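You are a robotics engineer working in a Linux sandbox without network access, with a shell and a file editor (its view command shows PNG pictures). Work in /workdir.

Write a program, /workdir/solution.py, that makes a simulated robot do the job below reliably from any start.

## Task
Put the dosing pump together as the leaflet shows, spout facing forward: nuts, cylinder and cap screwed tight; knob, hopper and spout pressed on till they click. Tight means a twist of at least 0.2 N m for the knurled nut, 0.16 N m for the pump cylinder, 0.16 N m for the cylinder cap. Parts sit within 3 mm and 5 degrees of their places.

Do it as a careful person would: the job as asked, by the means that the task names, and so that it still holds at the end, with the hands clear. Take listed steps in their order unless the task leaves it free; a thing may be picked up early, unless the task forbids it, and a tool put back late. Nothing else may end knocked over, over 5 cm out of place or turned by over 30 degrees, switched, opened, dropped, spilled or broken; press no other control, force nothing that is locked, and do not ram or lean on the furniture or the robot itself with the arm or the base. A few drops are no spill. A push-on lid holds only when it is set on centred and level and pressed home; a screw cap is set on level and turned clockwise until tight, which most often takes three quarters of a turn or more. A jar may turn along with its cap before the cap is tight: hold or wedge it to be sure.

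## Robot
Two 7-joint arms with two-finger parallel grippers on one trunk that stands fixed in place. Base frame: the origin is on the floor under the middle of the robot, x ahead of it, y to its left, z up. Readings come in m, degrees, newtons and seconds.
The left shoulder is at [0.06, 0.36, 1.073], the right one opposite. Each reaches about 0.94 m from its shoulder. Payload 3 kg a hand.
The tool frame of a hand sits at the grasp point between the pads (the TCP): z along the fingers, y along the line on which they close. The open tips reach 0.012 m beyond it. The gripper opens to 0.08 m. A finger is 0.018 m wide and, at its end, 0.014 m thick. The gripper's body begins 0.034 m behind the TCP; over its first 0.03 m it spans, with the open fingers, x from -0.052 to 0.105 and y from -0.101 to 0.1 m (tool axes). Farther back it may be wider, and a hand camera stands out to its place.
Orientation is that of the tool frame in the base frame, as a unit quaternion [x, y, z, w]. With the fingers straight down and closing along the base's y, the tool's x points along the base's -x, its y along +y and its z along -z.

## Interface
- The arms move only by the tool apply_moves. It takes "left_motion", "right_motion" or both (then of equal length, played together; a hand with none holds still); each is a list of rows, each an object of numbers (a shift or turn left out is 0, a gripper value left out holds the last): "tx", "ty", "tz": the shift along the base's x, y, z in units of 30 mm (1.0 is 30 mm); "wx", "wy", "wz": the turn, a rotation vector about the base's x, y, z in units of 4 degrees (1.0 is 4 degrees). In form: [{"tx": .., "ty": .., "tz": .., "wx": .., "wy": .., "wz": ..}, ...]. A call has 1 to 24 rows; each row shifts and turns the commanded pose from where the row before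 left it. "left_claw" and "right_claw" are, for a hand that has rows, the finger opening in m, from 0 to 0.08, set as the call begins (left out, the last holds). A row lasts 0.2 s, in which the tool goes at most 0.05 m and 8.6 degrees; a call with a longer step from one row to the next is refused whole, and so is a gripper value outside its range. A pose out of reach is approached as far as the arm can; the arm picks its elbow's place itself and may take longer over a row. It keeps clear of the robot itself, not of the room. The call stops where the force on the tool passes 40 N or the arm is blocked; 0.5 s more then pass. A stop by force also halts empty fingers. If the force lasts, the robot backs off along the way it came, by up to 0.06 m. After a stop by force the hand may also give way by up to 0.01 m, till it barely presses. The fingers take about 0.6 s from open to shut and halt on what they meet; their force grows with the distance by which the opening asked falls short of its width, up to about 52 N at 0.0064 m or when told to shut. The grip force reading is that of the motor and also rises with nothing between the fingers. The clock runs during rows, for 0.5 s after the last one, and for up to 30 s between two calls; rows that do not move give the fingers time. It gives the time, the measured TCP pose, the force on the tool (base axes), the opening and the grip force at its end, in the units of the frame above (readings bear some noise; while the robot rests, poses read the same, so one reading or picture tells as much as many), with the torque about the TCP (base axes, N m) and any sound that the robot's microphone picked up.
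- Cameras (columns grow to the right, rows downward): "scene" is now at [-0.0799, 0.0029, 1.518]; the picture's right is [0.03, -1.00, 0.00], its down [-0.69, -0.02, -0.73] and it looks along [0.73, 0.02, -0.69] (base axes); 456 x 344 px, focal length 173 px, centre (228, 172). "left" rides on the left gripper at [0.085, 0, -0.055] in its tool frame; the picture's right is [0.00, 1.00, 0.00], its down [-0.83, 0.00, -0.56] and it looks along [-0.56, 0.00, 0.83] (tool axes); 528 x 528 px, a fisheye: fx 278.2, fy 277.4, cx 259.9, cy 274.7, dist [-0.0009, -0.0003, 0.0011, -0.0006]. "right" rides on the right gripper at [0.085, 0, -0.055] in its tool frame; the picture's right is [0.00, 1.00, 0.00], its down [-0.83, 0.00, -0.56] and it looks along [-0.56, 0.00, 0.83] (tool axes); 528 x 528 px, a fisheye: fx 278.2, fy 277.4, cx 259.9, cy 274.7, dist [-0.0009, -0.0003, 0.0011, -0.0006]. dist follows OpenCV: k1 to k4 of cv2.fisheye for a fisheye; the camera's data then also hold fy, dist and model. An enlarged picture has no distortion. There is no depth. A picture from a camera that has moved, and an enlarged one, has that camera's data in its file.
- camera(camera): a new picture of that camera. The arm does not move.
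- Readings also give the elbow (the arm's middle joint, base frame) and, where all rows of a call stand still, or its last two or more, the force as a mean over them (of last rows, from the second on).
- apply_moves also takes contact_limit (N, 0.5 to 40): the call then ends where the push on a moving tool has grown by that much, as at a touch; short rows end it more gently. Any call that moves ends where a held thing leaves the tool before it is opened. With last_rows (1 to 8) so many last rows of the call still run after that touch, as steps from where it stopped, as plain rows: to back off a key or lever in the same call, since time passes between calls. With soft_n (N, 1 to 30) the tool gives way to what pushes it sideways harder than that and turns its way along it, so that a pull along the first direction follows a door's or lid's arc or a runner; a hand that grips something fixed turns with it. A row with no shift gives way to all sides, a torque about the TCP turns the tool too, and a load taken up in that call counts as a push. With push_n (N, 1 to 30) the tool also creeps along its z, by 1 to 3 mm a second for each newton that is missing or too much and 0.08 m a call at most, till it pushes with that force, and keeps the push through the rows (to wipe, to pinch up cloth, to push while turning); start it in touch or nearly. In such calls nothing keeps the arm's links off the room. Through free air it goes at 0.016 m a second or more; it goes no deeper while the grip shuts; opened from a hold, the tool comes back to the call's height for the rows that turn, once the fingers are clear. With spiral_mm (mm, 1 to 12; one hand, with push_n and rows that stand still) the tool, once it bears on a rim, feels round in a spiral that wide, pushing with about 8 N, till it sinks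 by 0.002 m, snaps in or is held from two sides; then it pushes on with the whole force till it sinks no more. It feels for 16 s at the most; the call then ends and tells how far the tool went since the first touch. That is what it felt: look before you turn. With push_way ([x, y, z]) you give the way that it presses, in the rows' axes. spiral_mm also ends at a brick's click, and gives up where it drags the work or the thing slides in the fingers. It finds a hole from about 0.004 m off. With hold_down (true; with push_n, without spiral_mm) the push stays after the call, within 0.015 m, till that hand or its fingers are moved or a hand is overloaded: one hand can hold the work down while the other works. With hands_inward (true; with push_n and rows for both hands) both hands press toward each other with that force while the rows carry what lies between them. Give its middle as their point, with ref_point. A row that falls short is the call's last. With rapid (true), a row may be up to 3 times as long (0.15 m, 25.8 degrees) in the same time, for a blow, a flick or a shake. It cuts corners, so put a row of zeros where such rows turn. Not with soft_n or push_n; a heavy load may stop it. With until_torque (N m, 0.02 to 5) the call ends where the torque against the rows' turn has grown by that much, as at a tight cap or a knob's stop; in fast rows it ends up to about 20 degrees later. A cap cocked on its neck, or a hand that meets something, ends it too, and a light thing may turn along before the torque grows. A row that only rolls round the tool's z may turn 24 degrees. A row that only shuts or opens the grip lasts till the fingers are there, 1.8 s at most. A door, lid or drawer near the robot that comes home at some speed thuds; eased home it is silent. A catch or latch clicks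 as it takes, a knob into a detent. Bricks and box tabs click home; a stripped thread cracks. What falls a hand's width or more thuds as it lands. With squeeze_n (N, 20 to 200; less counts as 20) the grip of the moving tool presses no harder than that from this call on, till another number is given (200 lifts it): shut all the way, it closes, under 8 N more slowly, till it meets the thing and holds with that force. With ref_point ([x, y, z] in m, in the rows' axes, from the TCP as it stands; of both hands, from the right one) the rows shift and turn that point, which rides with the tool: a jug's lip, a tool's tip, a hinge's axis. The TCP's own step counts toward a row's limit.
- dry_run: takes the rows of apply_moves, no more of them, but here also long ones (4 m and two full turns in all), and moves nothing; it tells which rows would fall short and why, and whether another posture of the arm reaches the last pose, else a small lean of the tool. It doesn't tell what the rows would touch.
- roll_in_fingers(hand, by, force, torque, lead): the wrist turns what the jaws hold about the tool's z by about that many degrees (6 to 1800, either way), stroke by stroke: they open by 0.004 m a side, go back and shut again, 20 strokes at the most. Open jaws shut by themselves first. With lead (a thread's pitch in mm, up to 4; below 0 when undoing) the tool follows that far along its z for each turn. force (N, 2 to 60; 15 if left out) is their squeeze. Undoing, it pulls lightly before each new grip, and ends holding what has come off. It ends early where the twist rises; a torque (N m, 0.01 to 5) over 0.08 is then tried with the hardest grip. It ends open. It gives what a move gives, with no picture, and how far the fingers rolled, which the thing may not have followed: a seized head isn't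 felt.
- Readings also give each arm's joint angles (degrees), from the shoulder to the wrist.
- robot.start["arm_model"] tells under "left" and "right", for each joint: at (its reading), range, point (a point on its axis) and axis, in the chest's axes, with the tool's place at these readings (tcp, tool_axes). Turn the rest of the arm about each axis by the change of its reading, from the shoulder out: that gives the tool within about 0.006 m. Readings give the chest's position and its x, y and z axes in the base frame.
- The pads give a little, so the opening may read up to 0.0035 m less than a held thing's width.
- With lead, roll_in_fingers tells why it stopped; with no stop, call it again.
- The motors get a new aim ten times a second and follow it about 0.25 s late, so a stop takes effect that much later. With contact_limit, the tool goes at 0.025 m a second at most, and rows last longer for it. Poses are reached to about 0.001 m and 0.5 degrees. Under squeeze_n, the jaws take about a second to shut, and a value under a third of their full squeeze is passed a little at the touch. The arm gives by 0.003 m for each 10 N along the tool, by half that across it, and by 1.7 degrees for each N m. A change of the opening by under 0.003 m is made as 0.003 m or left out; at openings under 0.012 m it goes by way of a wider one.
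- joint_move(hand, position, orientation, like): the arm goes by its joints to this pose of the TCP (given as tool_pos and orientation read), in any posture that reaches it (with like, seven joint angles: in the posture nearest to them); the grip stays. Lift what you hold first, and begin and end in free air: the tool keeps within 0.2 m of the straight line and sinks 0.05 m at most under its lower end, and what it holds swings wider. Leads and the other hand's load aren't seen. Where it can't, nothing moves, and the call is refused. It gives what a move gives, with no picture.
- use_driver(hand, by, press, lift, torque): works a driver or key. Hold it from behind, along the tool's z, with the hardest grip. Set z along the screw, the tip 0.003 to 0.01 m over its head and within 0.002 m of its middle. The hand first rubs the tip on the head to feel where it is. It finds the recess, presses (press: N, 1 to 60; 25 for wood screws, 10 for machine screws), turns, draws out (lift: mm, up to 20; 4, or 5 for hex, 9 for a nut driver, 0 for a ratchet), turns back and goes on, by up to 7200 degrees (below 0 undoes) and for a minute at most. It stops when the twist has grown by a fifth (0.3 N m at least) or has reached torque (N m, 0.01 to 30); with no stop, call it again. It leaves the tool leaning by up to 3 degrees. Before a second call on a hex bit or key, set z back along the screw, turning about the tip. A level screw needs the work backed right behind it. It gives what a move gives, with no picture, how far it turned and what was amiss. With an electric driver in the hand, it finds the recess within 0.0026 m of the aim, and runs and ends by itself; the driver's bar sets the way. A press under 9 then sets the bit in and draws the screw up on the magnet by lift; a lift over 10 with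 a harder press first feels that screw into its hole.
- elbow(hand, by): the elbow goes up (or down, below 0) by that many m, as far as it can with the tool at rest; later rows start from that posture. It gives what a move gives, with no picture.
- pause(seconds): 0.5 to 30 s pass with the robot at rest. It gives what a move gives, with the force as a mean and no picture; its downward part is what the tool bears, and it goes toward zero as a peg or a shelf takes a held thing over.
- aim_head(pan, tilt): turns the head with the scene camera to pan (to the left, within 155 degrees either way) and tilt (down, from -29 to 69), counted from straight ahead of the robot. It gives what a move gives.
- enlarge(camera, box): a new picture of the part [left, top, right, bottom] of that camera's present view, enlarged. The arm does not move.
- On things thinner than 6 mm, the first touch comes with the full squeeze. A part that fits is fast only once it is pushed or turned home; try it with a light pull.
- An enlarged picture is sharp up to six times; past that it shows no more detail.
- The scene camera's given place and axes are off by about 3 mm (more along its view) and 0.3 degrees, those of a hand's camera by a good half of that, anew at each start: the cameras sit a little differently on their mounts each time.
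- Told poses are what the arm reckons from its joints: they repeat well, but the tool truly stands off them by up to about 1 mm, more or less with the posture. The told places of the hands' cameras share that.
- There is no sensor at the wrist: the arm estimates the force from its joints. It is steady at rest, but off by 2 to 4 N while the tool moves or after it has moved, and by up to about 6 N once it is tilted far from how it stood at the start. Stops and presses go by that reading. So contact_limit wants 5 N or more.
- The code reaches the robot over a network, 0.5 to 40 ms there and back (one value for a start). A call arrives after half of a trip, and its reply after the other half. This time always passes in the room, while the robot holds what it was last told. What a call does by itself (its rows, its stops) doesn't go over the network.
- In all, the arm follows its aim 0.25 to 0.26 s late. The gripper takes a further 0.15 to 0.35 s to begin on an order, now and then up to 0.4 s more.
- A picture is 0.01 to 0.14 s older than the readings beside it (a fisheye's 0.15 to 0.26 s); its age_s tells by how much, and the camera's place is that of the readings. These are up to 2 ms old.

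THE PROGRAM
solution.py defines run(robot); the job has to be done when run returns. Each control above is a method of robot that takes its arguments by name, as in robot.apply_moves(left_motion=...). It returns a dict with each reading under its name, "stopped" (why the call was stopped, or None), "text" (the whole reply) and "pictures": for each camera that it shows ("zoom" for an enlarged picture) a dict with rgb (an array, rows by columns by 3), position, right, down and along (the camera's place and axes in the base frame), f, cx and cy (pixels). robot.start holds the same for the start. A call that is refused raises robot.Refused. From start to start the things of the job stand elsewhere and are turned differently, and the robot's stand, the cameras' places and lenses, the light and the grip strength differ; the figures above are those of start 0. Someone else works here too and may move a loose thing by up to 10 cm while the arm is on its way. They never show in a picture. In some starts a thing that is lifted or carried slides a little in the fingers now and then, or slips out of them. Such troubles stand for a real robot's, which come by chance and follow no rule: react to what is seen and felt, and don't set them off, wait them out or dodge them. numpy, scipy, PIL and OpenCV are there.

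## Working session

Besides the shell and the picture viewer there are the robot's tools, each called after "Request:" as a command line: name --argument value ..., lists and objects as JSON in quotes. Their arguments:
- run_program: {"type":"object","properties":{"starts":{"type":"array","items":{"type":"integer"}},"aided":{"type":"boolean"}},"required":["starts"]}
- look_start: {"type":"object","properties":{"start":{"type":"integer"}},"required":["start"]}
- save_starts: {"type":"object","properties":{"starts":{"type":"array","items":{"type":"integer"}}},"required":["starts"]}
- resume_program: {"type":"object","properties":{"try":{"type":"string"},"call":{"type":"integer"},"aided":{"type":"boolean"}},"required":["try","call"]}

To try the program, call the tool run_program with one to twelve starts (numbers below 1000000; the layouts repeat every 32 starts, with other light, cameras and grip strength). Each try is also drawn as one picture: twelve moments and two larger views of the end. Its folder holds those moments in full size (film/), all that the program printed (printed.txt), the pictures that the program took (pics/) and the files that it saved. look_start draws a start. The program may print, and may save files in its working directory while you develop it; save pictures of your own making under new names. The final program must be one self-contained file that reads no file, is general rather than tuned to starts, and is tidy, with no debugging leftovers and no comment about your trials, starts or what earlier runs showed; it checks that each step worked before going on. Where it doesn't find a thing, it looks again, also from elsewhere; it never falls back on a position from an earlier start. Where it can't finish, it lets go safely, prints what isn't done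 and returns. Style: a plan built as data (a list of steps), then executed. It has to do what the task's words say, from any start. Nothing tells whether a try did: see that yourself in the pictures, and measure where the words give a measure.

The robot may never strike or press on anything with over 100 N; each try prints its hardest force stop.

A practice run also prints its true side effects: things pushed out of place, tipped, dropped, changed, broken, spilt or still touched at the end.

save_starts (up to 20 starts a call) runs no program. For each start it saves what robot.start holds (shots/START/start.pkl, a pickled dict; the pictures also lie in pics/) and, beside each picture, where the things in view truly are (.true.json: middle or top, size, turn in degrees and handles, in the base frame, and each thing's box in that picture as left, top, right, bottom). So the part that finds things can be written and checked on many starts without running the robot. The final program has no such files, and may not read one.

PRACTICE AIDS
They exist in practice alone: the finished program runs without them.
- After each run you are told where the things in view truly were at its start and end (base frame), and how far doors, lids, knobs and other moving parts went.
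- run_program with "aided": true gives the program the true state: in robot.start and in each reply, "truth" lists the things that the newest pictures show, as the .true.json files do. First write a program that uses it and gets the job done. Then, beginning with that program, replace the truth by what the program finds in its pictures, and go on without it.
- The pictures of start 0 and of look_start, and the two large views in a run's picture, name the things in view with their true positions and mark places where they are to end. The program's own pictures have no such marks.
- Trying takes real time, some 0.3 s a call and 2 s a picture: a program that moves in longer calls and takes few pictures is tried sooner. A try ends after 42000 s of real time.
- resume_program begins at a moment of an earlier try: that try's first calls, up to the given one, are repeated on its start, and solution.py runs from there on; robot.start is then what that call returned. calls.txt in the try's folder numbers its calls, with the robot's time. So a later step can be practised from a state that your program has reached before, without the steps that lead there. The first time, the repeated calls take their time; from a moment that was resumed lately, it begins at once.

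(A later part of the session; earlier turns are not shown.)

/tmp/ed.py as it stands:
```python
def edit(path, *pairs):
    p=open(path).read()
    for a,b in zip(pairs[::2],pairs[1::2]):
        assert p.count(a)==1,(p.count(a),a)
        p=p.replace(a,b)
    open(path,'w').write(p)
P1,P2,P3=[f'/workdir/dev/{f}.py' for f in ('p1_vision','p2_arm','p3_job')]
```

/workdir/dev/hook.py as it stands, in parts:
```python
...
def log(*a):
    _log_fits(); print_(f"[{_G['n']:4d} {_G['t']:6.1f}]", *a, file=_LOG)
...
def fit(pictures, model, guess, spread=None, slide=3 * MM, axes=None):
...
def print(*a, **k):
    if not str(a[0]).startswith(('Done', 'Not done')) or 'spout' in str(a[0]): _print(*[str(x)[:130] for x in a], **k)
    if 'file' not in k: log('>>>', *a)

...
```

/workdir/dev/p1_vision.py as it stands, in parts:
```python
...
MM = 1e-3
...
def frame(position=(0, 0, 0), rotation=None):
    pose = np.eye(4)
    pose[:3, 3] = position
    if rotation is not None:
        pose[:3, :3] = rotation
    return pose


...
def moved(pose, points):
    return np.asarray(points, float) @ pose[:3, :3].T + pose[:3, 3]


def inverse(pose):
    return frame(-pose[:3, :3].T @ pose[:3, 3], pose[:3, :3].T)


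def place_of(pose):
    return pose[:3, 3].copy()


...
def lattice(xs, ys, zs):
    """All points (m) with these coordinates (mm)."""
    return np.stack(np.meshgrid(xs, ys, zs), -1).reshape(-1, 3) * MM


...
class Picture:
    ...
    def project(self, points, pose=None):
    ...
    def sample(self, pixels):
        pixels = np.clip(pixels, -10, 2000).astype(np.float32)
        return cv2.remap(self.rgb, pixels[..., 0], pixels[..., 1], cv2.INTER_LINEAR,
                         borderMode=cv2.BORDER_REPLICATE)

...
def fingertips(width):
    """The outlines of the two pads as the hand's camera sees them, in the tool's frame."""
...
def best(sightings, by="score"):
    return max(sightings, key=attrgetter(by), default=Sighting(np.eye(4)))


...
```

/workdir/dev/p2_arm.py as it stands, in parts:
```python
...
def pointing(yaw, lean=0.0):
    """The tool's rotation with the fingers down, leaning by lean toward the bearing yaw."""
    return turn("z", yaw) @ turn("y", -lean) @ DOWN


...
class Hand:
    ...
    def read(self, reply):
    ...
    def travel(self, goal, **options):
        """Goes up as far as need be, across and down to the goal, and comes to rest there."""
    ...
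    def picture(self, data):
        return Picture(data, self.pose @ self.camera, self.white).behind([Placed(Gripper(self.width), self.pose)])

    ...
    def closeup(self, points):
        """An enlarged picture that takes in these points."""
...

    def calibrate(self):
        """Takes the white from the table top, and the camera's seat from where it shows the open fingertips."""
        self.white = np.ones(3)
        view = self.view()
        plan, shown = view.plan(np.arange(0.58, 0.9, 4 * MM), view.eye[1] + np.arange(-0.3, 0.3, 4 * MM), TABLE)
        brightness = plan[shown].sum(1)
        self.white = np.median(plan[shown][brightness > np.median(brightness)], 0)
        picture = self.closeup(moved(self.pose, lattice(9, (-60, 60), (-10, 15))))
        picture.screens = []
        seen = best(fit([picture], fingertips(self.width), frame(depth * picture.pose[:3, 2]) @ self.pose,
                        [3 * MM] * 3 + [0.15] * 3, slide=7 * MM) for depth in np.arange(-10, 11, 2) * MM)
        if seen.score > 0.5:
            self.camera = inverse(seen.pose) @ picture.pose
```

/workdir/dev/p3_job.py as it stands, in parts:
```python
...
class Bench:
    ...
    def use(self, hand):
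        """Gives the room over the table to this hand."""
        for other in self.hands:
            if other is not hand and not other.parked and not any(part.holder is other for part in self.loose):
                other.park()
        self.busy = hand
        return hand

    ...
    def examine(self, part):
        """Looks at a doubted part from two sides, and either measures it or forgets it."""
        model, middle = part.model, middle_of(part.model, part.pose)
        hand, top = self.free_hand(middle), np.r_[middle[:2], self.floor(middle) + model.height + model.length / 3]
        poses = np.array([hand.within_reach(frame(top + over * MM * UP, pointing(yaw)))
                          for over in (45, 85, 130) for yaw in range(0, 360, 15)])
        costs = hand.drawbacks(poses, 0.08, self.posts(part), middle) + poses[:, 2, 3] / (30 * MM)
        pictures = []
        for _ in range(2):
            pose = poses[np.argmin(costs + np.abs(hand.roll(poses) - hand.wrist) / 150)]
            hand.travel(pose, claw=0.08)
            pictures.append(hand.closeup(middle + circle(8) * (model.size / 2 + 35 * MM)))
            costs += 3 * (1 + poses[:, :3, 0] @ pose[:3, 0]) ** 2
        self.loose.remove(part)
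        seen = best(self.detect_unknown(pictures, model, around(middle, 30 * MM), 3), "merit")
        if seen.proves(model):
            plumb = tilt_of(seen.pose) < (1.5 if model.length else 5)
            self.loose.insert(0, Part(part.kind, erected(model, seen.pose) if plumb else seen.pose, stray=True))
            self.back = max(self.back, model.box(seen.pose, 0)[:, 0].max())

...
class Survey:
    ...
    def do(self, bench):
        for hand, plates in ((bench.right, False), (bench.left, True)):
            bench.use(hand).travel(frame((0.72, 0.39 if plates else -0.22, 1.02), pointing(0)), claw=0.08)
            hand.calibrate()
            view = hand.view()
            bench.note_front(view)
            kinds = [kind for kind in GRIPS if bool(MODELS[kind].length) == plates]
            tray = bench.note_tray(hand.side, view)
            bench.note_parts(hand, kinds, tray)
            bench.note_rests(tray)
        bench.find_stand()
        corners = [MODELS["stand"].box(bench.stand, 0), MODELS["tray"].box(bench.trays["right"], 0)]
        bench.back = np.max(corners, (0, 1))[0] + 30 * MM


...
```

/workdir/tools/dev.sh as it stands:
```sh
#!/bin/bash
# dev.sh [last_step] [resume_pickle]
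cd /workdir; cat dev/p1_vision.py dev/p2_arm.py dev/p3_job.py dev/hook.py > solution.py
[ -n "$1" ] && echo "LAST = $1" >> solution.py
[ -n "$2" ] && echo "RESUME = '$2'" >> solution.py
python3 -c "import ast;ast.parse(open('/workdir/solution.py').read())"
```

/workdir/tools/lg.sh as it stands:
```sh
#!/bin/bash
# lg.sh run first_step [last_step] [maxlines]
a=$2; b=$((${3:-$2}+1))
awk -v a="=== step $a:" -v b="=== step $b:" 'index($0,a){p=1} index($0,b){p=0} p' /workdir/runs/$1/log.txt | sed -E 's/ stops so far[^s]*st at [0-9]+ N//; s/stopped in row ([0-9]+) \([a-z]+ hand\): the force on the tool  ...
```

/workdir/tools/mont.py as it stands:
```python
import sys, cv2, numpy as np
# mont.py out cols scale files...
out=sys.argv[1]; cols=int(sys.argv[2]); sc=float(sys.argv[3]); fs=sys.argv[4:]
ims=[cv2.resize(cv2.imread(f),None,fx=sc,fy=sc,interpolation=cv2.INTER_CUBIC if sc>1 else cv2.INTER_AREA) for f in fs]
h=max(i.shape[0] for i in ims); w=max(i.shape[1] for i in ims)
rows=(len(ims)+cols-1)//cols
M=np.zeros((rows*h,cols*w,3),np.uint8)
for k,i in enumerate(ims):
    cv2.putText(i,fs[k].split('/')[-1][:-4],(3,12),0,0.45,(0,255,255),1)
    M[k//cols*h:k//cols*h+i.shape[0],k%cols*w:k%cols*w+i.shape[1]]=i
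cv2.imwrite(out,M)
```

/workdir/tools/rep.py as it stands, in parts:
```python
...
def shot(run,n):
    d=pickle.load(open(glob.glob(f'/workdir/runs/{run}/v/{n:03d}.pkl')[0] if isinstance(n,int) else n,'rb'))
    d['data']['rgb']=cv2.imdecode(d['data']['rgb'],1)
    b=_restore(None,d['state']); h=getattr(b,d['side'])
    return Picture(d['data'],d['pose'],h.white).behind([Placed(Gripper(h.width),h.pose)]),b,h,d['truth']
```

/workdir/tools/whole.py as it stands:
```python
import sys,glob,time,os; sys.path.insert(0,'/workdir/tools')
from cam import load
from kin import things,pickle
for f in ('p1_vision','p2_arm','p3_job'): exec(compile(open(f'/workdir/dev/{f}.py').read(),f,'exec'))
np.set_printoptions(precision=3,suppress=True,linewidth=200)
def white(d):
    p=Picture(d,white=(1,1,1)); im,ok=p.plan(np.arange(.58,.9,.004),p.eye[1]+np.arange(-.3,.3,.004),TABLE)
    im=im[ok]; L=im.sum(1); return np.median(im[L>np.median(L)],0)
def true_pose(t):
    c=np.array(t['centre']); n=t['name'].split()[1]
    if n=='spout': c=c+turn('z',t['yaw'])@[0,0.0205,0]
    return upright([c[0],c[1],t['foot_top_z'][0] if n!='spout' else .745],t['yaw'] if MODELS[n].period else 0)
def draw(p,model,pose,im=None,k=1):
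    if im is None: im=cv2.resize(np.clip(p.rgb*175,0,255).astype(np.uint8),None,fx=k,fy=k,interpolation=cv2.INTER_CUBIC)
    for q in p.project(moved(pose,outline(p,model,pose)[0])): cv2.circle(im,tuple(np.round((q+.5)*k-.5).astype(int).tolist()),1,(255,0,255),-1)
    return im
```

```bash
cd /workdir; W=190 tools/lg.sh 056_start81 0 1 60; sed -n 1,260p dev/p1_vision.py
```

```text
0 === step 0: finding the parts   cpu 1 wall 0
1 R r11 dt2.8 claw: 0.08 [720.0,-219.9,1019.8] y0 l-0 q7 13 F [0.9,-0.8,-0.9] T-0.28 w80.0
p2 3 fit None sup 0.71 col 1.00 m 33 at [717.7,-219.8,1020.7] yaw -179.8 tilt 179.8 shift [-2.3,0.1,0.9] 
p3 4 fit tray sup 0.71 col 0.83 m 275 at [708.7,-279.9,740.5] yaw -1.1 tilt 0.0 shift [1.2,-0.7,0.5] 
p7 9 fit hopper sup 0.56 col 1.00 m 120 at [806.0,-357.2,745.0] yaw -0.0 tilt 0.0 shift [-0.7,-0.3,-0.0] | err [0.0,-0.2] z -0.0 yaw 0.0
9 fit knob sup 0.80 col 0.91 m 105 at [741.6,-280.3,745.0] yaw 0.0 tilt 0.0 shift [0.9,-0.4,0.0] | err [-0.4,-0.3] z 0.0 yaw 0.0
9 fit spout sup 0.67 col 1.00 m 93 at [735.4,-350.8,745.0] yaw -1.2 tilt 0.0 shift [0.0,0.0,0.0] | err [-0.0,-0.3] z 1.0 yaw -0.2 tilt 1
9 fit seat sup 0.62 col 1.00 m 73 at [675.9,-278.9,745.0] yaw 0.0 tilt 0.0 shift [0.2,0.0,0.0] | err [-0.1,0.1] z 0.0 yaw 0.0
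9 fit piston sup 0.66 col 1.00 m 90 at [807.3,-281.4,745.0] yaw 0.0 tilt 0.0 shift [-0.4,-1.4,0.0] | err [-0.7,-0.4] z 0.0 yaw 0.0
9 fit cylinder sup 0.54 col 1.00 m 130 at [808.5,-205.5,745.0] yaw -0.0 tilt 0.0 shift [-0.2,-0.5,0.0] | err [-0.5,-0.5] z 0.0 yaw 0.0
9 fit cap sup 0.55 col 1.00 m 71 at [742.8,-204.4,745.0] yaw -0.0 tilt 0.0 shift [0.1,-0.4,-0.0] | err [-0.2,-0.4] z -0.0 yaw 0.0
9 fit nut sup 0.53 col 0.83 m 41 at [805.7,-280.9,745.0] yaw -0.0 tilt 0.0 shift [0.0,0.1,0.0] | err [131.7,74.1] z 0.0 yaw 0.0
9 fit ball sup 0.43 col 1.00 m 24 at [609.4,-278.3,745.0] yaw 0.0 tilt 0.0 shift [-0.3,-0.3,-0.0] | err [-0.6,-0.3] z -0.0 yaw 0.0
9 R r11 dt10.5  [500.1,-420.4,1000.2] y-20 l0 q7 13 F [1.6,0.3,-0.6] T-0.11 w80.0
10 L r11 dt2.8 claw: 0.08 [719.9,390.0,1019.7] y0 l-0 q7 -3 F [1.5,0.8,0.0] T-0.16 w80.0
p9 12 fit None sup 0.96 col 0.22 m 14 at [718.5,388.6,1023.2] yaw -179.8 tilt 179.8 shift [0.9,-1.4,0.2] 
p10 13 fit tray sup 0.85 col 0.71 m 353 at [725.6,351.5,739.4] yaw 159.2 tilt 0.0 shift [3.1,0.9,-0.6] 
p11 15 fit block sup 0.74 col 1.00 m 271 at [752.7,431.4,745.2] yaw 159.2 tilt 0.0 shift [-0.4,-0.0,0.2] | err [-0.3,-1.6] z 0.2 yaw 0.2
15 fit gasket sup 0.77 col 1.00 m 294 at [723.4,355.1,757.2] yaw 159.0 tilt 0.0 shift [0.3,1.1,0.2] | err [-0.6,-1.9] z 0.2 yaw 0.0
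15 fit cover sup 0.62 col 0.99 m 297 at [694.8,278.5,745.2] yaw -21.2 tilt 0.0 shift [1.6,-5.5,0.2] | err [-1.2,-3.5] z 0.2 yaw -0.2
15 L r14 dt10.7 claw: 0.08 [710.0,59.9,1010.2] y-0 l0 q7 26 F [1.4,2.2,-1.8] T-0.08 w80.0
p12 16 fit stand sup 0.64 col 0.94 m 346 at [681.1,9.1,741.0] yaw -27.4 tilt 0.0 shift [-1.4,1.6,1.0] | err [0.1,-1.9] z 1.0 yaw -0.4
16 >>> Done: finding the parts
16 === step 1: bringing the stand within reach   cpu 19 wall 96
16 >>> Done: bringing the stand within reach
"""Assembles the dosing pump: the plan is the list PLAN at the end, run() works through it."""
from copy import copy
from dataclasses import dataclass, replace
from functools import cache, partial
from operator import attrgetter

import cv2
import numpy as np
from scipy.spatial.transform import Rotation

MM = 1e-3
TABLE = 0.740
TRAY = TABLE + 5 * MM
UP = np.array([0.0, 0.0, 1.0])


# ---------------------------------------------------------------- frames

def frame(position=(0, 0, 0), rotation=None):
    pose = np.eye(4)
    pose[:3, 3] = position
    if rotation is not None:
        pose[:3, :3] = rotation
    return pose


def turn(axis, degrees):
    return Rotation.from_euler(axis, degrees, degrees=True).as_matrix()


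def upright(position, yaw=0.0):
    return frame(position, turn("z", yaw))


def twist(step):
    """The pose made by a shift (m) and a rotation vector (degrees)."""
    return frame(step[:3], cv2.Rodrigues(np.radians(np.asarray(step[3:], float)))[0])


def moved(pose, points):
    return np.asarray(points, float) @ pose[:3, :3].T + pose[:3, 3]


def inverse(pose):
    return frame(-pose[:3, :3].T @ pose[:3, 3], pose[:3, :3].T)


def place_of(pose):
    return pose[:3, 3].copy()


def yaw_of(pose):
    return float(np.degrees(np.arctan2(pose[1, 0], pose[0, 0])))


def levelled(pose):
    return upright(pose[:3, 3], yaw_of(pose))


def tilt_of(pose):
    return float(np.degrees(np.arccos(np.clip(pose[2, 2], -1, 1))))


def wrapped(degrees, period=360.0):
    return (degrees + period / 2) % period - period / 2


def apart(a, b):
    """The level distance of two points."""
    return float(np.hypot(a[0] - b[0], a[1] - b[1]))


def alike(pose, other, distance, degrees):
    """Whether two poses have about the same place and axis."""
    return apart(place_of(pose), place_of(other)) < distance and tilt_of(inverse(pose) @ other) < degrees


def circle(count):
    angles = (np.arange(count) + 0.5) * 2 * np.pi / count
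    return np.stack([np.cos(angles), np.sin(angles), 0 * angles], 1)


def lattice(xs, ys, zs):
    """All points (m) with these coordinates (mm)."""
    return np.stack(np.meshgrid(xs, ys, zs), -1).reshape(-1, 3) * MM


# ---------------------------------------------------------------- pictures

class Picture:
    """A camera picture, scaled so that the table top is white, and where it was taken from."""

    def __init__(self, data, pose=None, white=(185.0, 175.0, 165.0)):
        u, _, vt = np.linalg.svd(np.array([data["right"], data["down"], data["along"]]).T)
        self.pose = frame(data["position"], u @ vt) if pose is None else pose
        self.focal = np.array([data["f"], data.get("fy", data["f"])])
        self.centre = np.array([data["cx"], data["cy"]]) - 0.5
        self.dist = data.get("dist") if data.get("model") == "fisheye" else None
        rgb = np.asarray(data["rgb"], np.float32) / np.float32(white)
        self.rgb = cv2.GaussianBlur(rgb, (0, 0), 0.7)
        self.screens = []

    def behind(self, screens):
        """The same picture, with these further shapes known to stand in the view."""
        picture = copy(self)
        picture.screens = self.screens + screens
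        return picture

    @property
    def eye(self):
        return self.pose[:3, 3]

    def project(self, points, pose=None):
        pose = self.pose if pose is None else pose
        local = (points - pose[:3, 3]) @ pose[:3, :3]
        if self.dist is None:
            scale = 1 / np.maximum(local[..., 2], 1e-4)
        else:
            radius = np.hypot(local[..., 0], local[..., 1]) + 1e-12
            angle = np.arctan2(radius, local[..., 2])
            scale = angle * np.polyval([*self.dist[::-1], 1], angle ** 2) / radius
        return self.centre + self.focal * local[..., :2] * scale[..., None]

    def shows(self, pixels, border=3):
        size = np.array(self.rgb.shape[1::-1])
        inside = ((pixels > border) & (pixels < size - 1 - border)).all(-1)
        if self.dist is not None:
            inside &= np.linalg.norm((pixels - self.centre) / self.focal, axis=-1) < 1.0
        return inside

    def sample(self, pixels):
        pixels = np.clip(pixels, -10, 2000).astype(np.float32)
        return cv2.remap(self.rgb, pixels[..., 0], pixels[..., 1], cv2.INTER_LINEAR,
                         borderMode=cv2.BORDER_REPLICATE)

    def plan(self, xs, ys, height):
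        """The level plane at this height seen from above (rows along x), and where it shows."""
        grid = np.stack(np.broadcast_arrays(xs[:, None], ys[None, :], height), -1)
        pixels = self.project(grid)
        return self.sample(pixels), self.shows(pixels)


# Hue and its tolerance (degrees), then the ranges of saturation and of value.
COLOURS = {
    "teal": (192, 16, (0.09, 0.7), (0.25, 0.95)),
    "navy": (229, 18, (0.14, 0.4), (0.2, 0.85)),
    "white": (0, 999, (0.0, 0.1), (0.95, 2.0)),
    "grey": (0, 999, (0.0, 0.12), (0.6, 2.0)),
    "table": (0, 999, (0.0, 0.07), (0.75, 1.3)),
    "slate": (0, 999, (0.0, 0.1), (0.0, 0.85)),
    "black": (0, 999, (0.0, 1.0), (0.0, 0.36)),
    "red": (-3, 11, (0.28, 1.0), (0.3, 2.0)),
    "scarlet": (8, 9, (0.45, 1.0), (0.5, 2.0)),
    "orange": (24, 9, (0.22, 1.0), (0.4, 2.0)),
    "brass": (40, 9, (0.15, 1.0), (0.5, 2.0)),
    "green": (137, 18, (0.25, 1.0), (0.08, 1.3)),
    "blue": (218, 12, (0.42, 1.0), (0.3, 2.0)),
}


def likeness(rgb, colours):
    """How well pixels agree with a named colour, or with one of several ("brass or white"), from 0 to 1."""
    hsv = cv2.cvtColor(np.ascontiguousarray(rgb, np.float32), cv2.COLOR_RGB2HSV)
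    misfits = []
    for colour in colours.split(" or "):
        hue, tolerance, saturations, values = COLOURS[colour]
        misfits.append((wrapped(hsv[..., 0] - hue) / tolerance) ** 4
                       + ((hsv[..., 1] - np.clip(hsv[..., 1], *saturations)) / 0.04) ** 2
                       + ((hsv[..., 2] - np.clip(hsv[..., 2], *values)) / 0.1) ** 2)
    return np.exp(-0.5 * np.min(misfits, 0)).astype(np.float32)


# ---------------------------------------------------------------- shapes (sizes in mm)
# edges(eye) gives points on the edges that face the eye and the way each edge runs there;
# contains(points) tells which points lie inside, so that one shape can hide another.

class Lathe:
    """A turned solid; its profile of (radius, height) runs from below round the outside."""

    def __init__(self, profile, at=(0, 0, 0), rotation=None):
        self.profile = np.array(profile, float) * MM
        self.pose = frame(np.array(at) * MM, rotation)
        self.back = inverse(self.pose)
        run = np.diff(self.profile, axis=0)
        self.lengths = np.linalg.norm(run, axis=1)
        self.normals = run[:, ::-1] * [1, -1] / self.lengths[:, None]
        self.cell = 0.2 * MM
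        corners = np.round(self.profile / self.cell).astype(np.int32)
        mask = np.zeros(corners.max(0)[::-1] + 4, np.uint8)
        cv2.fillPoly(mask, [corners], 1)
        self.mask = cv2.erode(mask, np.ones((3, 3), np.uint8)) > 0

    def contains(self, points):
        local = moved(self.back, points)
        row = np.round(local[..., 2] / self.cell).astype(int)
        column = np.round(np.hypot(local[..., 0], local[..., 1]) / self.cell).astype(int)
        rows, columns = self.mask.shape
        return (row > 0) & self.mask[np.clip(row, 0, rows - 1), np.minimum(column, columns - 1)]

    def gaps(self, points):
        """How far each set of points keeps from it."""
        x, y, z = np.moveaxis(moved(self.back, points)[..., None], -2, 0)
        radii, heights = np.linspace(self.profile[:-1], self.profile[1:], 8).reshape(-1, 2).T
        return np.hypot(np.maximum(np.hypot(x, y) - radii, 0), np.maximum(np.abs(z - heights) - MM, 0)).min((-1, -2))

    def radius_near(self, height, reach):
        """Its greatest radius within reach of a height."""
        rows = self.mask[max(0, int((height - reach) / self.cell)):int((height + reach) / self.cell)]
        return (np.flatnonzero(rows.any(0)).max(initial=0) + 1) * self.cell

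    def skin(self):
        """Points just under its surface, but for narrow bores; at a grazing angle they are hidden."""
        rings = [circle(16) * r + UP * z for n, start, end, length
                 in zip(self.normals, self.profile, self.profile[1:], self.lengths) if n[0] > -0.3 or start[0] > 15 * MM
                 for r, z in np.linspace(start, end, 2 + int(length / (7 * MM) + 0.7))[1:-1] - 0.6 * MM * n]
        return moved(self.pose, np.vstack(rings))

    def edges(self, eye):
        eye = moved(self.back, eye)
        ring = circle(48)
        points, ways = [np.zeros((0, 3))], [np.zeros((0, 3))]
        facing = [n[0] * (ring @ eye - r) + n[1] * (eye[2] - z) > 0
                  for n, (r, z) in zip(self.normals, self.profile)]
        for i in range(1, len(self.profile) - 1):
            before, after = self.normals[i - 1], self.normals[i]
            if before[0] * after[1] - before[1] * after[0] < 0:
                continue
            seen = facing[i - 1] | facing[i]
            points.append(ring[seen] * self.profile[i, 0] + UP * self.profile[i, 1])
            ways.append(np.cross(UP, ring[seen]))
        for n, start, end, length in zip(self.normals, self.profile, self.profile[1:], self.lengths):
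            if n[0] < 0.05:
                continue
            cosine = (start[0] - n[1] * (eye[2] - start[1]) / n[0]) / (np.hypot(*eye[:2]) + 1e-9)
            if abs(cosine) >= 1:
                continue
            count = int(np.ceil(length / (2.5 * MM)))
            along = start + (end - start) * ((np.arange(count) + 0.5) / count)[:, None]
            for side in (-1, 1):
                angle = np.arctan2(eye[1], eye[0]) + side * np.arccos(cosine)
                axes = np.array([[np.cos(angle), np.sin(angle), 0], UP])
                points.append(along @ axes)
                ways.append(np.tile((end - start) @ axes / length, (count, 1)))
        return moved(self.pose, np.vstack(points)), np.vstack(ways) @ self.pose[:3, :3].T


class Ball:
    """A polished ball: its edges are its outline and the line along which it mirrors the horizon."""

    def __init__(self, radius):
        self.radius = radius * MM

    def contains(self, points):
        return np.linalg.norm(points - UP * self.radius, axis=-1) < 0.95 * self.radius

    def edges(self, eye):
        sight = eye - UP * self.radius
        share, sight = self.radius / np.linalg.norm(sight), sight / np.linalg.norm(sight)
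        rim = share * sight + circle(32)[:, :2] @ np.linalg.svd(sight[None])[2][1:] * np.sqrt(1 - share ** 2)
        horizon = sight + circle(32) - 0.1 * UP
```

```bash
cd /workdir; python3 tools/mont.py /tmp/m.png 3 0.9 runs/056_start81/v/002.jpg runs/056_start81/v/009.jpg runs/056_start81/v/008.jpg; grep -n "def fingertips" -A14 dev/p1_vision.py; grep -n "class Sighting" -A48 dev/p1_vision.py; grep -n "def colour_agreement" -A24 dev/p1_vision.py; for r in runs/056_start* runs/047_start* runs/045_start* runs/048_start*; do echo -n "$r "; grep "fit None" $r/log.txt | head -2 | sed -E 's/.*sup ([0-9.]+) col ([0-9.]+).*shift(.*)/\1 \2/' | tr '\n' '|'; echo; done
```

```text
458:def fingertips(width):
459-    """The outlines of the two pads as the hand's camera sees them, in the tool's frame."""
460-    outline = [((8.95, -5.4), (8.95, 9.6)), ((1, 9.6), (8.95, 9.6)), ((1, -5.4), (8.95, -5.4))]
461-    marks = [[(9, side * (width / 2 / MM + y), z) for y, z in ends] for side in (-1, 1) for ends in outline]
462-    pads = [("black", np.array([(9, side * (width / 2 / MM + y), z) for y in (3, 7) for z in (-3, 2, 7)]) * MM)
463-            for side in (-1, 1)]
464-    return Model([Lines(marks)], pads, 0.0, 0.0, 0.0)
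465-
466-
467-# ---------------------------------------------------------------- finding and measuring
468-
469-SIGHT_STEPS = np.r_[1:12:1.0, 12:40:2.0, 40:150:4.0] * MM
470-
471-
472-@dataclass
473:class Sighting:
474-    pose: np.ndarray
475-    support: float = 0.0   # the share of the model's edges that the pictures bear out
476-    colour: float = 0.0    # how well its colours agree
477-    evidence: float = 0.0  # the length (mm) of clear edges that it accounts for, beyond what chance would give
478-
479-    @property
480-    def score(self):
481-        return self.support * min(1.0, self.colour / 0.75)
482-
483-    @property
484-    def merit(self):
485-        return self.evidence * min(1.0, self.colour / 0.75)
486-
487-    def proves(self, model, share=1.0):
488-        """Whether there is enough evidence, or this share of it, for a thing of the model's size."""
489-        return self.merit > share * 0.45 * model.size / MM
490-
491-
492-def best(sightings, by="score"):
493-    return max(sightings, key=attrgetter(by), default=Sighting(np.eye(4)))
494-
495-
496-def in_sight(picture, model, pose, points):
497-    """Which of the model's points the picture shows, with neither the model nor anything else before them."""
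498-    shown = picture.shows(picture.project(moved(pose, points)))
499-    sight = moved(inverse(pose), picture.eye) - points[shown]
500-    sight /= np.linalg.norm(sight, axis=1, keepdims=True)
501-    rays = points[shown, None] + sight[:, None] * SIGHT_STEPS[None, :, None]
502-    blocked, rays = model.contains(rays), moved(pose, rays)
503-    for screen in picture.screens:
504-        blocked |= screen.contains(rays)
505-    shown[shown] = ~blocked.any(1)
506-    return shown
507-
508-
509-def outline(picture, model, pose):
510-    """The points of the model's edges that the picture shows, and the way each edge runs there."""
511-    points, ways = model.edges(moved(inverse(pose), picture.eye))
512-    shown = in_sight(picture, model, pose, points)
513-    return points[shown], ways[shown]
514-
515-
516-def edges_in(picture, pose, points, ways):
517-    """The pixels of edge points, the edges' normals there and the pixels per m."""
518-    pixels = picture.project(moved(pose, points))
519-    runs = picture.project(moved(pose, points + 0.1 * MM * ways)) - pixels
520-    normals = runs[:, ::-1] * [1, -1] / (np.linalg.norm(runs, axis=1, keepdims=True) + 1e-9)
521-    return pixels, normals, picture.focal[0] / np.linalg.norm(moved(pose, points) - picture.eye, axis=1)
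570:def colour_agreement(picture, model, pose):
571-    marks = []
572-    for colour, points in model.paint:
573-        points = points[in_sight(picture, model, pose, points)]
574-        if len(points) >= 3:
575-            marks.append(likeness(picture.sample(picture.project(moved(pose, points))[None]), colour).mean())
576-    return float(np.mean(marks) + np.min(marks)) / 2 if marks else 0.0
577-
578-
579-def standing(model):
580-    """How far a part that stands level may be from its guess: shifts (m) and turns (degrees)."""
581-    return np.array([10 * MM, 10 * MM, (0.3 if model.length else 0.03) * MM, 0.02, 0.02, 5 if model.period else 1e-3])
582-
583-
584-def fit(pictures, model, guess, spread=None, slide=3 * MM, axes=None):
585-    """Moves the guess till the model's edges lie on those in the pictures.
586-
587-    spread tells how far it may be off, along and about its own axes or those given."""
588-    spread = standing(model) if spread is None else np.asarray(spread, float)
589-    axes = guess if axes is None else axes
590-    values, offset = np.zeros(4 + 2 * len(pictures)), inverse(axes) @ guess
591-
592-    def posed(trial):
593-        return axes @ twist(trial[:6] * spread) @ offset
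594-
runs/056_start101 0.78 1.00|0.89 1.00|
runs/056_start104 0.77 1.00|0.85 1.00|
runs/056_start110 0.69 1.00|0.86 1.00|
runs/056_start80 0.80 1.00|0.94 1.00|
runs/056_start81 0.71 1.00|0.96 0.22|
runs/056_start82 0.70 1.00|0.78 1.00|
runs/056_start83 0.72 1.00|0.81 1.00|
runs/056_start84 0.76 1.00|0.80 1.00|
runs/056_start85 0.75 1.00|0.86 1.00|
runs/056_start86 0.75 1.00|0.82 0.98|
runs/056_start87 0.76 1.00|0.87 1.00|
runs/056_start95 0.76 1.00|0.83 1.00|
runs/047_start52 0.79 1.00|0.84 1.00|
runs/047_start53 0.74 1.00|0.74 1.00|
runs/047_start54 0.74 1.00|0.85 1.00|
runs/047_start55 0.75 1.00|0.85 1.00|
runs/047_start56 0.70 1.00|0.82 1.00|
runs/047_start57 0.76 1.00|0.66 0.63|
runs/047_start58 0.77 1.00|0.84 1.00|
runs/047_start59 0.77 1.00|0.82 1.00|
runs/045_start44 0.79 1.00|0.84 1.00|
runs/045_start45 0.75 1.00|0.78 1.00|
runs/045_start46 0.65 1.00|0.94 0.93|
runs/045_start47 0.78 1.00|0.82 1.00|
runs/045_start48 0.79 1.00|0.81 1.00|
runs/045_start49 0.77 1.00|0.82 1.00|
runs/045_start50 0.76 1.00|0.86 1.00|
runs/045_start51 0.70 1.00|0.79 1.00|
runs/048_start60 0.71 1.00|0.87 1.00|
runs/048_start61 0.75 1.00|0.83 1.00|
runs/048_start62 0.74 1.00|0.81 1.00|
runs/048_start63 0.77 1.00|0.81 1.00|
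runs/048_start64 0.72 1.00|0.85 0.99|
runs/048_start65 0.73 1.00|0.83 1.00|
runs/048_start66 0.69 1.00|0.86 1.00|
runs/048_start67 0.74 1.00|0.80 1.00|
```

View /tmp/m.png

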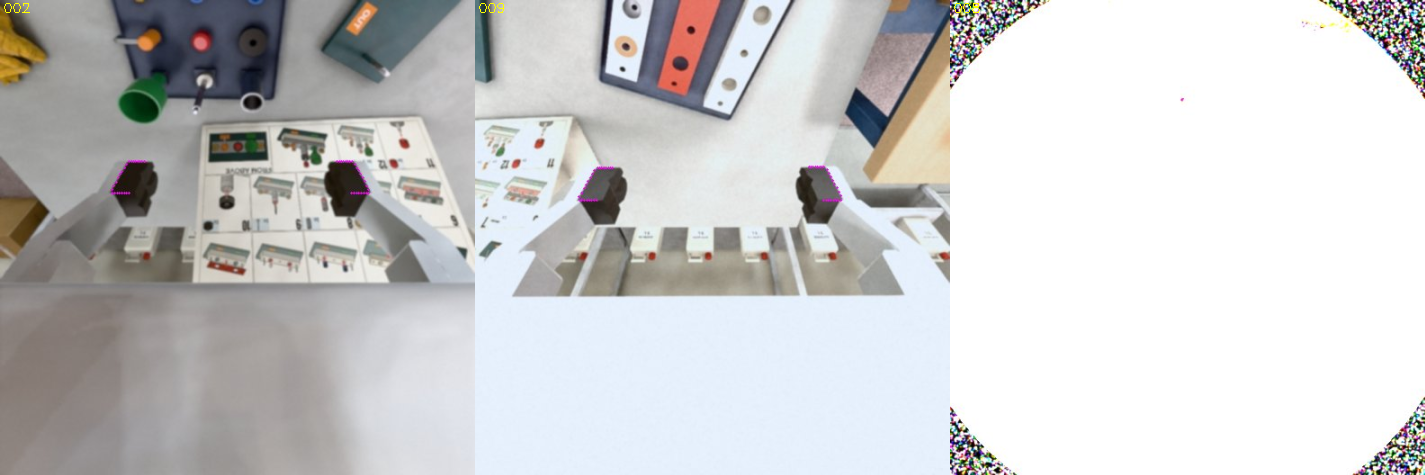

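```bash
cd /workdir; cat tools/rep.py; sed -n 594,660p dev/p1_vision.py
```

```text
# replay helpers: load a picture saved by the hook
exec(open('/workdir/tools/whole.py').read())
_h=open('/workdir/dev/hook.py').read()
exec(_h[_h.index('def _restore'):_h.index('def _flush')])
def shot(run,n):
    d=pickle.load(open(glob.glob(f'/workdir/runs/{run}/v/{n:03d}.pkl')[0] if isinstance(n,int) else n,'rb'))
    d['data']['rgb']=cv2.imdecode(d['data']['rgb'],1)
    b=_restore(None,d['state']); h=getattr(b,d['side'])
    return Picture(d['data'],d['pose'],h.white).behind([Placed(Gripper(h.width),h.pose)]),b,h,d['truth']

    def seen_in(trial):
        """The pose in each picture: the cameras' places are a little off, so these may differ."""
        drifts = np.r_[0, 0, trial[6:]].reshape(-1, 2) * 0.5 * MM
        return [frame(picture.pose[:3, :2] @ drift) @ posed(trial) for picture, drift in zip(pictures, drifts)]

    def misses(trial):
        spots = [picture.project(moved(pose, points))
                 for picture, pose, (points, _) in zip(pictures, seen_in(trial), outlines)]
        return ((np.vstack(spots) - pixels) * normals).sum(1) / scale

    for index, reach in enumerate(np.array([1.5, 1.5, 1.0, 0.6, 0.4]) * MM):
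        if index < 2:
            outlines = [outline(picture, model, posed(values)) for picture in pictures]
            if min(len(points) for points, _ in outlines) < 12:
                return Sighting(guess)
        matches = [match_edges(picture, pose, *edges, reach, slide if index == 0 else 0)
                   for picture, pose, edges in zip(pictures, seen_in(values), outlines)]
        pixels, normals, scale, contrast = map(np.concatenate, zip(*matches))
        grain, miss = np.maximum(0.3 * MM, 0.6 / scale), misses(values)
        trust = weight = np.clip((contrast - 0.015) / 0.05, 0, 1)
        slopes = np.stack([misses(values + step) - miss for step in 1e-3 * np.eye(len(values))], 1) / 1e-3
        for _ in range(4):
            weighted = slopes.T * trust / grain ** 2
            values = values - np.linalg.solve(weighted @ slopes + np.eye(len(values)), weighted @ miss + values)
            miss = misses(values)
            trust = weight / (1 + (miss / np.maximum(0.4 * reach, 0.6 * grain)) ** 2) ** 2
    hits = np.exp(-0.5 * (miss / grain) ** 2)
    lengths, clarity = np.hstack([edge_evidence(picture, *match) for picture, match in zip(pictures, matches)])
    colour = np.mean([colour_agreement(picture, model, pose) for picture, pose in zip(pictures, seen_in(values))])
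    return Sighting(posed(values), (weight * hits).mean(), colour, lengths @ (clarity * hits - 0.25) / len(pictures))


def face_stencil(model, pose):
    """The edges of an upright model's face (points and ways) and its painted points, as a plan view shows them."""
    points, ways = model.edges(UP * 10)
    level = (np.abs(points[:, 2] - model.face) < 3.5 * MM) & (np.abs(ways[:, 2]) < 0.1)
    return moved(pose, points[level]), ways[level] @ pose[:3, :3].T, [moved(pose, marks) for _, marks in model.paint]


def cast_stencil(picture, height, model, pose):
    """The same for a model in any pose: what the camera sees of it, cast on the plan at this height.

    A slender part shows streaks of light and shade along its axis, which count as edges too."""
    def cast(points):
        rays = moved(pose, points) - picture.eye
        return picture.eye + rays * (height - picture.eye[2]) / rays[:, 2:]

    picture = copy(picture)
    picture.screens = []
    points, ways = outline(picture, model, pose)
    coat = model.paint[0][1][in_sight(picture, model, pose, model.paint[0][1])]
    if not model.squat:
        points, ways = np.vstack([points, coat]), np.vstack([ways, 0 * coat + UP])
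    return cast(points), cast(points + 0.1 * MM * ways) - cast(points), [cast(coat)]


def guesses(picture, model, area, height, poses, stencil, count, blur=0.0):
    """The likeliest places within area (x and y ranges) for poses at its middle, by their stencils in a plan view."""
    cell = 2.5 * MM if model.length else 1.0 * MM
    middle, stencils = np.mean(area, 1), [stencil(model, pose) for pose in poses]
    half = int(max(np.abs(np.vstack([spots, *marks])[:, :2] - middle).max(initial=0)
                   for spots, _, marks in stencils) / cell) + 4
    xs, ys = (np.arange(low - half * cell, high + (half + 1) * cell, cell) for low, high in area)
    plan, shown = picture.plan(xs, ys, height)
    plan = cv2.GaussianBlur(plan, (0, 0), 0.7)
    gx, gy = np.gradient(plan, axis=(0, 1))
```

```bash
cd /workdir; cat > tools/t_cal.py <<'EOF'
# replay the fingertip calibration on saved pictures
exec(open('/workdir/tools/rep.py').read())
import re,sys
rows=[]
for run in sorted(glob.glob('/workdir/runs/0[345]*_start*')):
    name=run.split('/')[-1]
    if not os.path.exists(run+'/log.txt'): continue
    L=open(run+'/log.txt').read()
    if 'step 0' not in L[:200]: continue
    for side in ('right','left'):
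        m=re.search(rf'picture (\d+) {side} closeup',L)
        if not m or int(m[1])>12: continue
        try: p,b,h,t=shot(name,int(m[1]))
        except Exception as e: print(name,e); continue
        p.screens=[]
        M=fingertips(h.width)
        fits=[fit([p],M,frame(d*p.pose[:3,2])@h.pose,[3*MM]*3+[0.15]*3,slide=7*MM) for d in np.arange(-10,11,2)*MM]
        s=best(fits,'support'); s2=best(fits)
        vals=[np.round(p.sample(p.project(moved(s.pose,pts))[None]).max(-1).mean(),2) for _,pts in M.paint]
        other=max([f.support for f in fits if np.linalg.norm(place_of(f.pose)-place_of(s.pose))>1*MM],default=0)
        print(name,side,f"sup {s.support:.2f} col {s.colour:.2f} other {other:.2f} pad",*vals,'corr',np.round((inverse(h.pose)@s.pose)[:3,3]/MM,1),'byscore differs' if np.linalg.norm(place_of(s.pose)-place_of(s2.pose))>.5*MM else '',flush=True)
EOF
timeout 560 python3 tools/t_cal.py > /tmp/cal.txt; wc -l /tmp/cal.txt; sort -k10 -n -r /tmp/cal.txt | head -12; echo; sort -k4 -n /tmp/cal.txt | head -6; echo; sort -k8 -n -r /tmp/cal.txt | head -6; grep -c differs /tmp/cal.txt
```

```text
202 /tmp/cal.txt
056_start81 left sup 0.96 col 0.22 other 0.64 pad 0.5 0.56 corr [ 1.4 -1.4 -3.5] 
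047_start57 left sup 0.66 col 0.63 other 0.65 pad 0.49 0.25 corr [ 4.  -1.3 -2.7] byscore differs
033_start1 left sup 0.90 col 0.90 other 0.69 pad 0.38 0.4 corr [ 1.6 -1.3 -4.2] 
045_start46 left sup 0.94 col 0.93 other 0.64 pad 0.36 0.39 corr [ 3.4  1.1 -2.9] 
042_start12 left sup 0.86 col 0.96 other 0.61 pad 0.36 0.37 corr [-1.8 -0.9 -1.3] 
041_start1 left sup 0.93 col 0.90 other 0.70 pad 0.36 0.4 corr [ 1.6 -1.3 -4.2] 
036_start1 left sup 0.94 col 0.89 other 0.69 pad 0.36 0.41 corr [ 1.6 -1.3 -4.2] 
044_start19 left sup 0.83 col 0.91 other 0.67 pad 0.35 0.4 corr [ 2.7 -1.2 -1. ] 
043_start19 left sup 0.84 col 0.89 other 0.68 pad 0.35 0.41 corr [ 2.7 -1.2 -1. ] 
036_start12 left sup 0.86 col 1.00 other 0.65 pad 0.34 0.34 corr [-1.8 -0.9 -1.3] 
045_start51 left sup 0.79 col 1.00 other 0.64 pad 0.33 0.32 corr [ 0.2 -1.9  0.1] 
041_start11 left sup 0.82 col 1.00 other 0.66 pad 0.33 0.32 corr [-2.1 -2.6  2.8] 

045_start46 right sup 0.65 col 1.00 other 0.57 pad 0.13 0.19 corr [ 2.4 -2.2 -3.2] 
047_start57 left sup 0.66 col 0.63 other 0.65 pad 0.49 0.25 corr [ 4.  -1.3 -2.7] byscore differs
032_start9 right sup 0.67 col 1.00 other 0.61 pad 0.13 0.17 corr [ 2.1 -1.5 -0.4] 
030_start9 right sup 0.68 col 1.00 other 0.61 pad 0.14 0.17 corr [ 2.1 -1.5 -0.5] 
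032_start6 right sup 0.68 col 1.00 other 0.62 pad 0.15 0.17 corr [0.3 1.4 1.2] 
041_start6 right sup 0.68 col 1.00 other 0.63 pad 0.15 0.18 corr [0.2 1.4 1.3] 

043_start27 left sup 0.89 col 1.00 other 0.78 pad 0.18 0.29 corr [-1.4 -3.6 -0.3] 
056_start87 left sup 0.87 col 1.00 other 0.76 pad 0.19 0.24 corr [-1.3  0.8  0.3] 
038_start38 left sup 0.87 col 1.00 other 0.75 pad 0.2 0.26 corr [-0.8  0.2 -0. ] 
038_start33 left sup 0.78 col 1.00 other 0.75 pad 0.29 0.34 corr [ 1.   0.1 -0.3] 
039_start5 left sup 0.89 col 1.00 other 0.74 pad 0.26 0.33 corr [-2.5  1.3  1.7] 
039_start15 left sup 0.87 col 1.00 other 0.74 pad 0.22 0.3 corr [-2.4 -0.   2.6] 
1
```

```bash
cd /workdir; grep -n '"black\|black"\|slate' dev/p1_vision.py | head; python3 tools/mont.py /tmp/m.png 3 0.9 runs/047_start57/v/009.jpg runs/038_start33/v/009.jpg runs/045_start46/v/002.jpg; cat tools/ed.py
```

```text
150:    "slate": (0, 999, (0.0, 0.1), (0.0, 0.85)),
151:    "black": (0, 999, (0.0, 1.0), (0.0, 0.36)),
429:    "cylinder": turned("grey or slate", [(0, 0), (11.8, 0), (11.8, 10), (17, 10), (16.8, 75.8), (14.4, 76),
431:                       [dots("black", 6, (0, 0, 76)), dots("grey", 15.5, (0, 0, 76))], 76,
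433:    "piston": turned("grey or slate", [(0, 0), (11.5, 0), (12.5, 1), (12.5, 16), (5, 16), (4.8, 91.8), (3.5, 92),
436:    "cap": turned("black or slate", [(0, 13), (5.6, 13), (5.6, 11.3), (7.5, 9), (17.3, 9), (17.3, 1.8), (19, 0),
438:                  [dots("black or slate", 13, (0, 0, 16)), dots("black", 2.5, (0, 0, 16))], 16,
462:    pads = [("black", np.array([(9, side * (width / 2 / MM + y), z) for y in (3, 7) for z in (-3, 2, 7)]) * MM)
def edit(path, *pairs):
    p=open(path).read()
    for a,b in zip(pairs[::2],pairs[1::2]):
        assert p.count(a)==1,(p.count(a),a)
        p=p.replace(a,b)
    open(path,'w').write(p)
P1,P2,P3=[f'/workdir/dev/{f}.py' for f in ('p1_vision','p2_arm','p3_job')]
```

View /tmp/m.png

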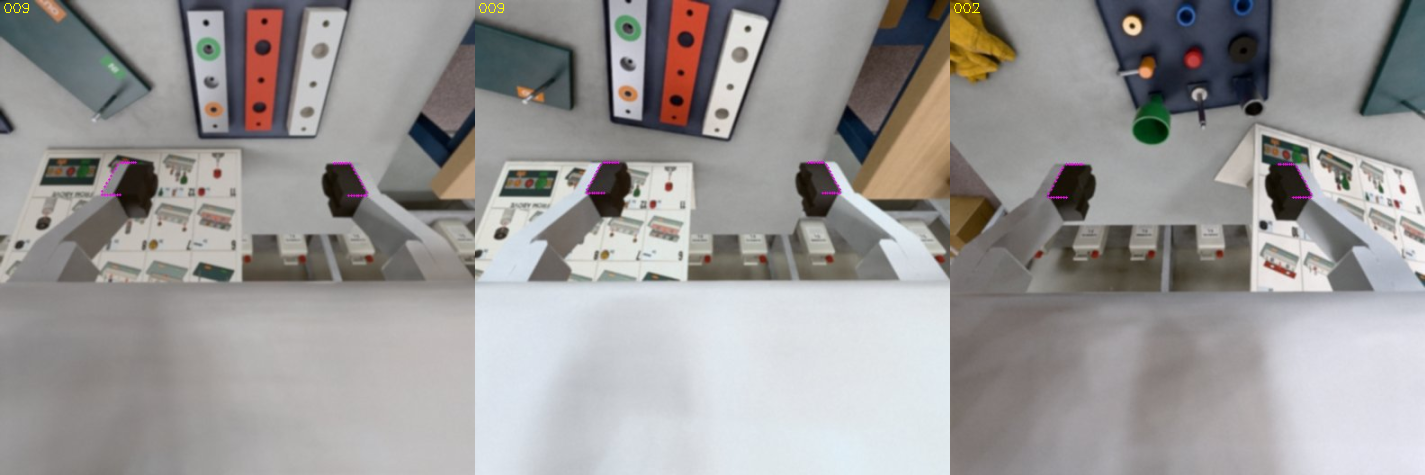

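```bash
cd /workdir; for i in 1 2 3; do cp dev/p${i}_*.py bak/p${i}_056.py; done; python3 - <<'EOF'
exec(open('tools/ed.py').read())
edit(P2,'''    def calibrate(self):
        """Takes the white from the table top, and the camera's seat from where it shows the open fingertips."""
        self.white = np.ones(3)
        view = self.view()
''','''    def calibrate(self, place):
        """Takes the white from the table top, and the camera's seat from where it shows the open fingertips."""
        self.travel(frame(place, pointing(0)), claw=0.08)
        self.white = np.ones(3)
        view = self.view()
''','''        picture = self.closeup(moved(self.pose, lattice(9, (-60, 60), (-10, 15))))
        picture.screens = []
        seen = best(fit([picture], fingertips(self.width), frame(depth * picture.pose[:3, 2]) @ self.pose,
                        [3 * MM] * 3 + [0.15] * 3, slide=7 * MM) for depth in np.arange(-10, 11, 2) * MM)
        if seen.score > 0.5:
            self.camera = inverse(seen.pose) @ picture.pose
''','''        pictures = []
        for yaw in (100, 50, 0):  # each time in another light and before other things
            self.travel(frame(place, pointing(-yaw * self.sign)))
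            pictures.append(self.closeup(moved(self.pose, lattice(9, (-60, 60), (-10, 15)))))
            pictures[-1].pose, pictures[-1].screens = self.camera, []
        seen = best(fit(pictures, fingertips(self.width), frame(depth * self.camera[:3, 2]),
                        [3 * MM] * 3 + [0.15] * 3, slide=7 * MM) for depth in np.arange(-10, 11, 2) * MM)
        if seen.score > 0.3:
            self.camera = inverse(seen.pose) @ self.camera
''')
edit(P3,'''            bench.use(hand).travel(frame((0.72, 0.39 if plates else -0.22, 1.02), pointing(0)), claw=0.08)
            hand.calibrate()
''','''            bench.use(hand).calibrate((0.72, 0.39 if plates else -0.22, 1.02))
''')
EOF
tools/dev.sh 1; sed -n 520,569p dev/p1_vision.py
```

```text
    normals = runs[:, ::-1] * [1, -1] / (np.linalg.norm(runs, axis=1, keepdims=True) + 1e-9)
    return pixels, normals, picture.focal[0] / np.linalg.norm(moved(pose, points) - picture.eye, axis=1)


def contrast_across(picture, pixels, normals, offsets):
    """How fast the colour changes across each edge point, at each offset (pixels) from it."""
    line = pixels[:, None] + normals[:, None] * offsets[None, :, None]
    aside = (normals[:, ::-1] * [1, -1])[:, None]
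    colours = sum(picture.sample(line + step * aside) for step in (-1.2, 0, 1.2)) / 3
    return np.linalg.norm(np.gradient(colours, offsets, axis=1), axis=-1)


def best_shift(picture, pixels, normals, reach):
    """The shift of the whole outline (pixels) that lays it on the most contrast."""
    step, thinning = max(1.0, reach / 14), 1 + len(pixels) // 150
    pixels, normals = pixels[::thinning], normals[::thinning]
    steps = np.arange(-np.ceil(reach / step), np.ceil(reach / step) + 1) * step
    shifts = np.stack(np.meshgrid(steps, steps), -1).reshape(-1, 2)
    lines = pixels[None] + shifts[:, None]
    gap = normals * max(1.0, 0.7 * step)
    contrast = np.linalg.norm(picture.sample(lines + gap) - picture.sample(lines - gap), axis=-1)
    return shifts[np.argmax((contrast / (contrast + 0.15)).mean(1))]


def match_edges(picture, pose, points, ways, reach, slide):
    """For each edge point of a model, the nearest clear edge in the picture."""
    pixels, normals, scale = edges_in(picture, pose, points, ways)
    if slide:
        pixels = pixels + best_shift(picture, pixels, normals, slide * np.median(scale))
    window = max(2.0, reach * np.median(scale))
    offsets = np.arange(-np.ceil(window) - 1, np.ceil(window) + 1.1, 0.5)
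    contrast = contrast_across(picture, pixels, normals, offsets)
    left, middle, right = contrast[:, :-2], contrast[:, 1:-1], contrast[:, 2:]
    peaks = np.where((middle >= left) & (middle > right), middle, 0)
    best = np.argmax(peaks * np.exp(-(offsets[1:-1] / window) ** 2), 1)
    left, middle, right, peak = (a[np.arange(len(best)), best] for a in (left, middle, right, peaks))
    found = offsets[best + 1] + 0.25 * (right - left) / np.maximum(2 * middle - left - right, 1e-6) * (peak > 0)
    return pixels + normals * found[:, None], normals, scale, peak


def edge_evidence(picture, pixels, normals, scale, contrast):
    """The length (mm) of picture that each matched point stands for, and how clearly an edge runs its way there."""
    distances = np.linalg.norm(pixels[:, None] - pixels[None], axis=-1) / np.median(scale)
    lengths = 2.5 / np.exp(-0.5 * (distances / MM) ** 2).sum(1)
    along = normals[None, :, ::-1] * [1, -1]
    unevenness = np.linalg.norm(picture.sample(pixels + along) - picture.sample(pixels - along), axis=-1)[0]
    clarity = np.maximum(contrast - unevenness / 2, 0)
    return lengths, clarity ** 2 / (clarity ** 2 + 0.02 ** 2)

cp: target 'bak/p1_056.py': No such file or directory
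cp: target 'bak/p2_056.py': No such file or directory
```

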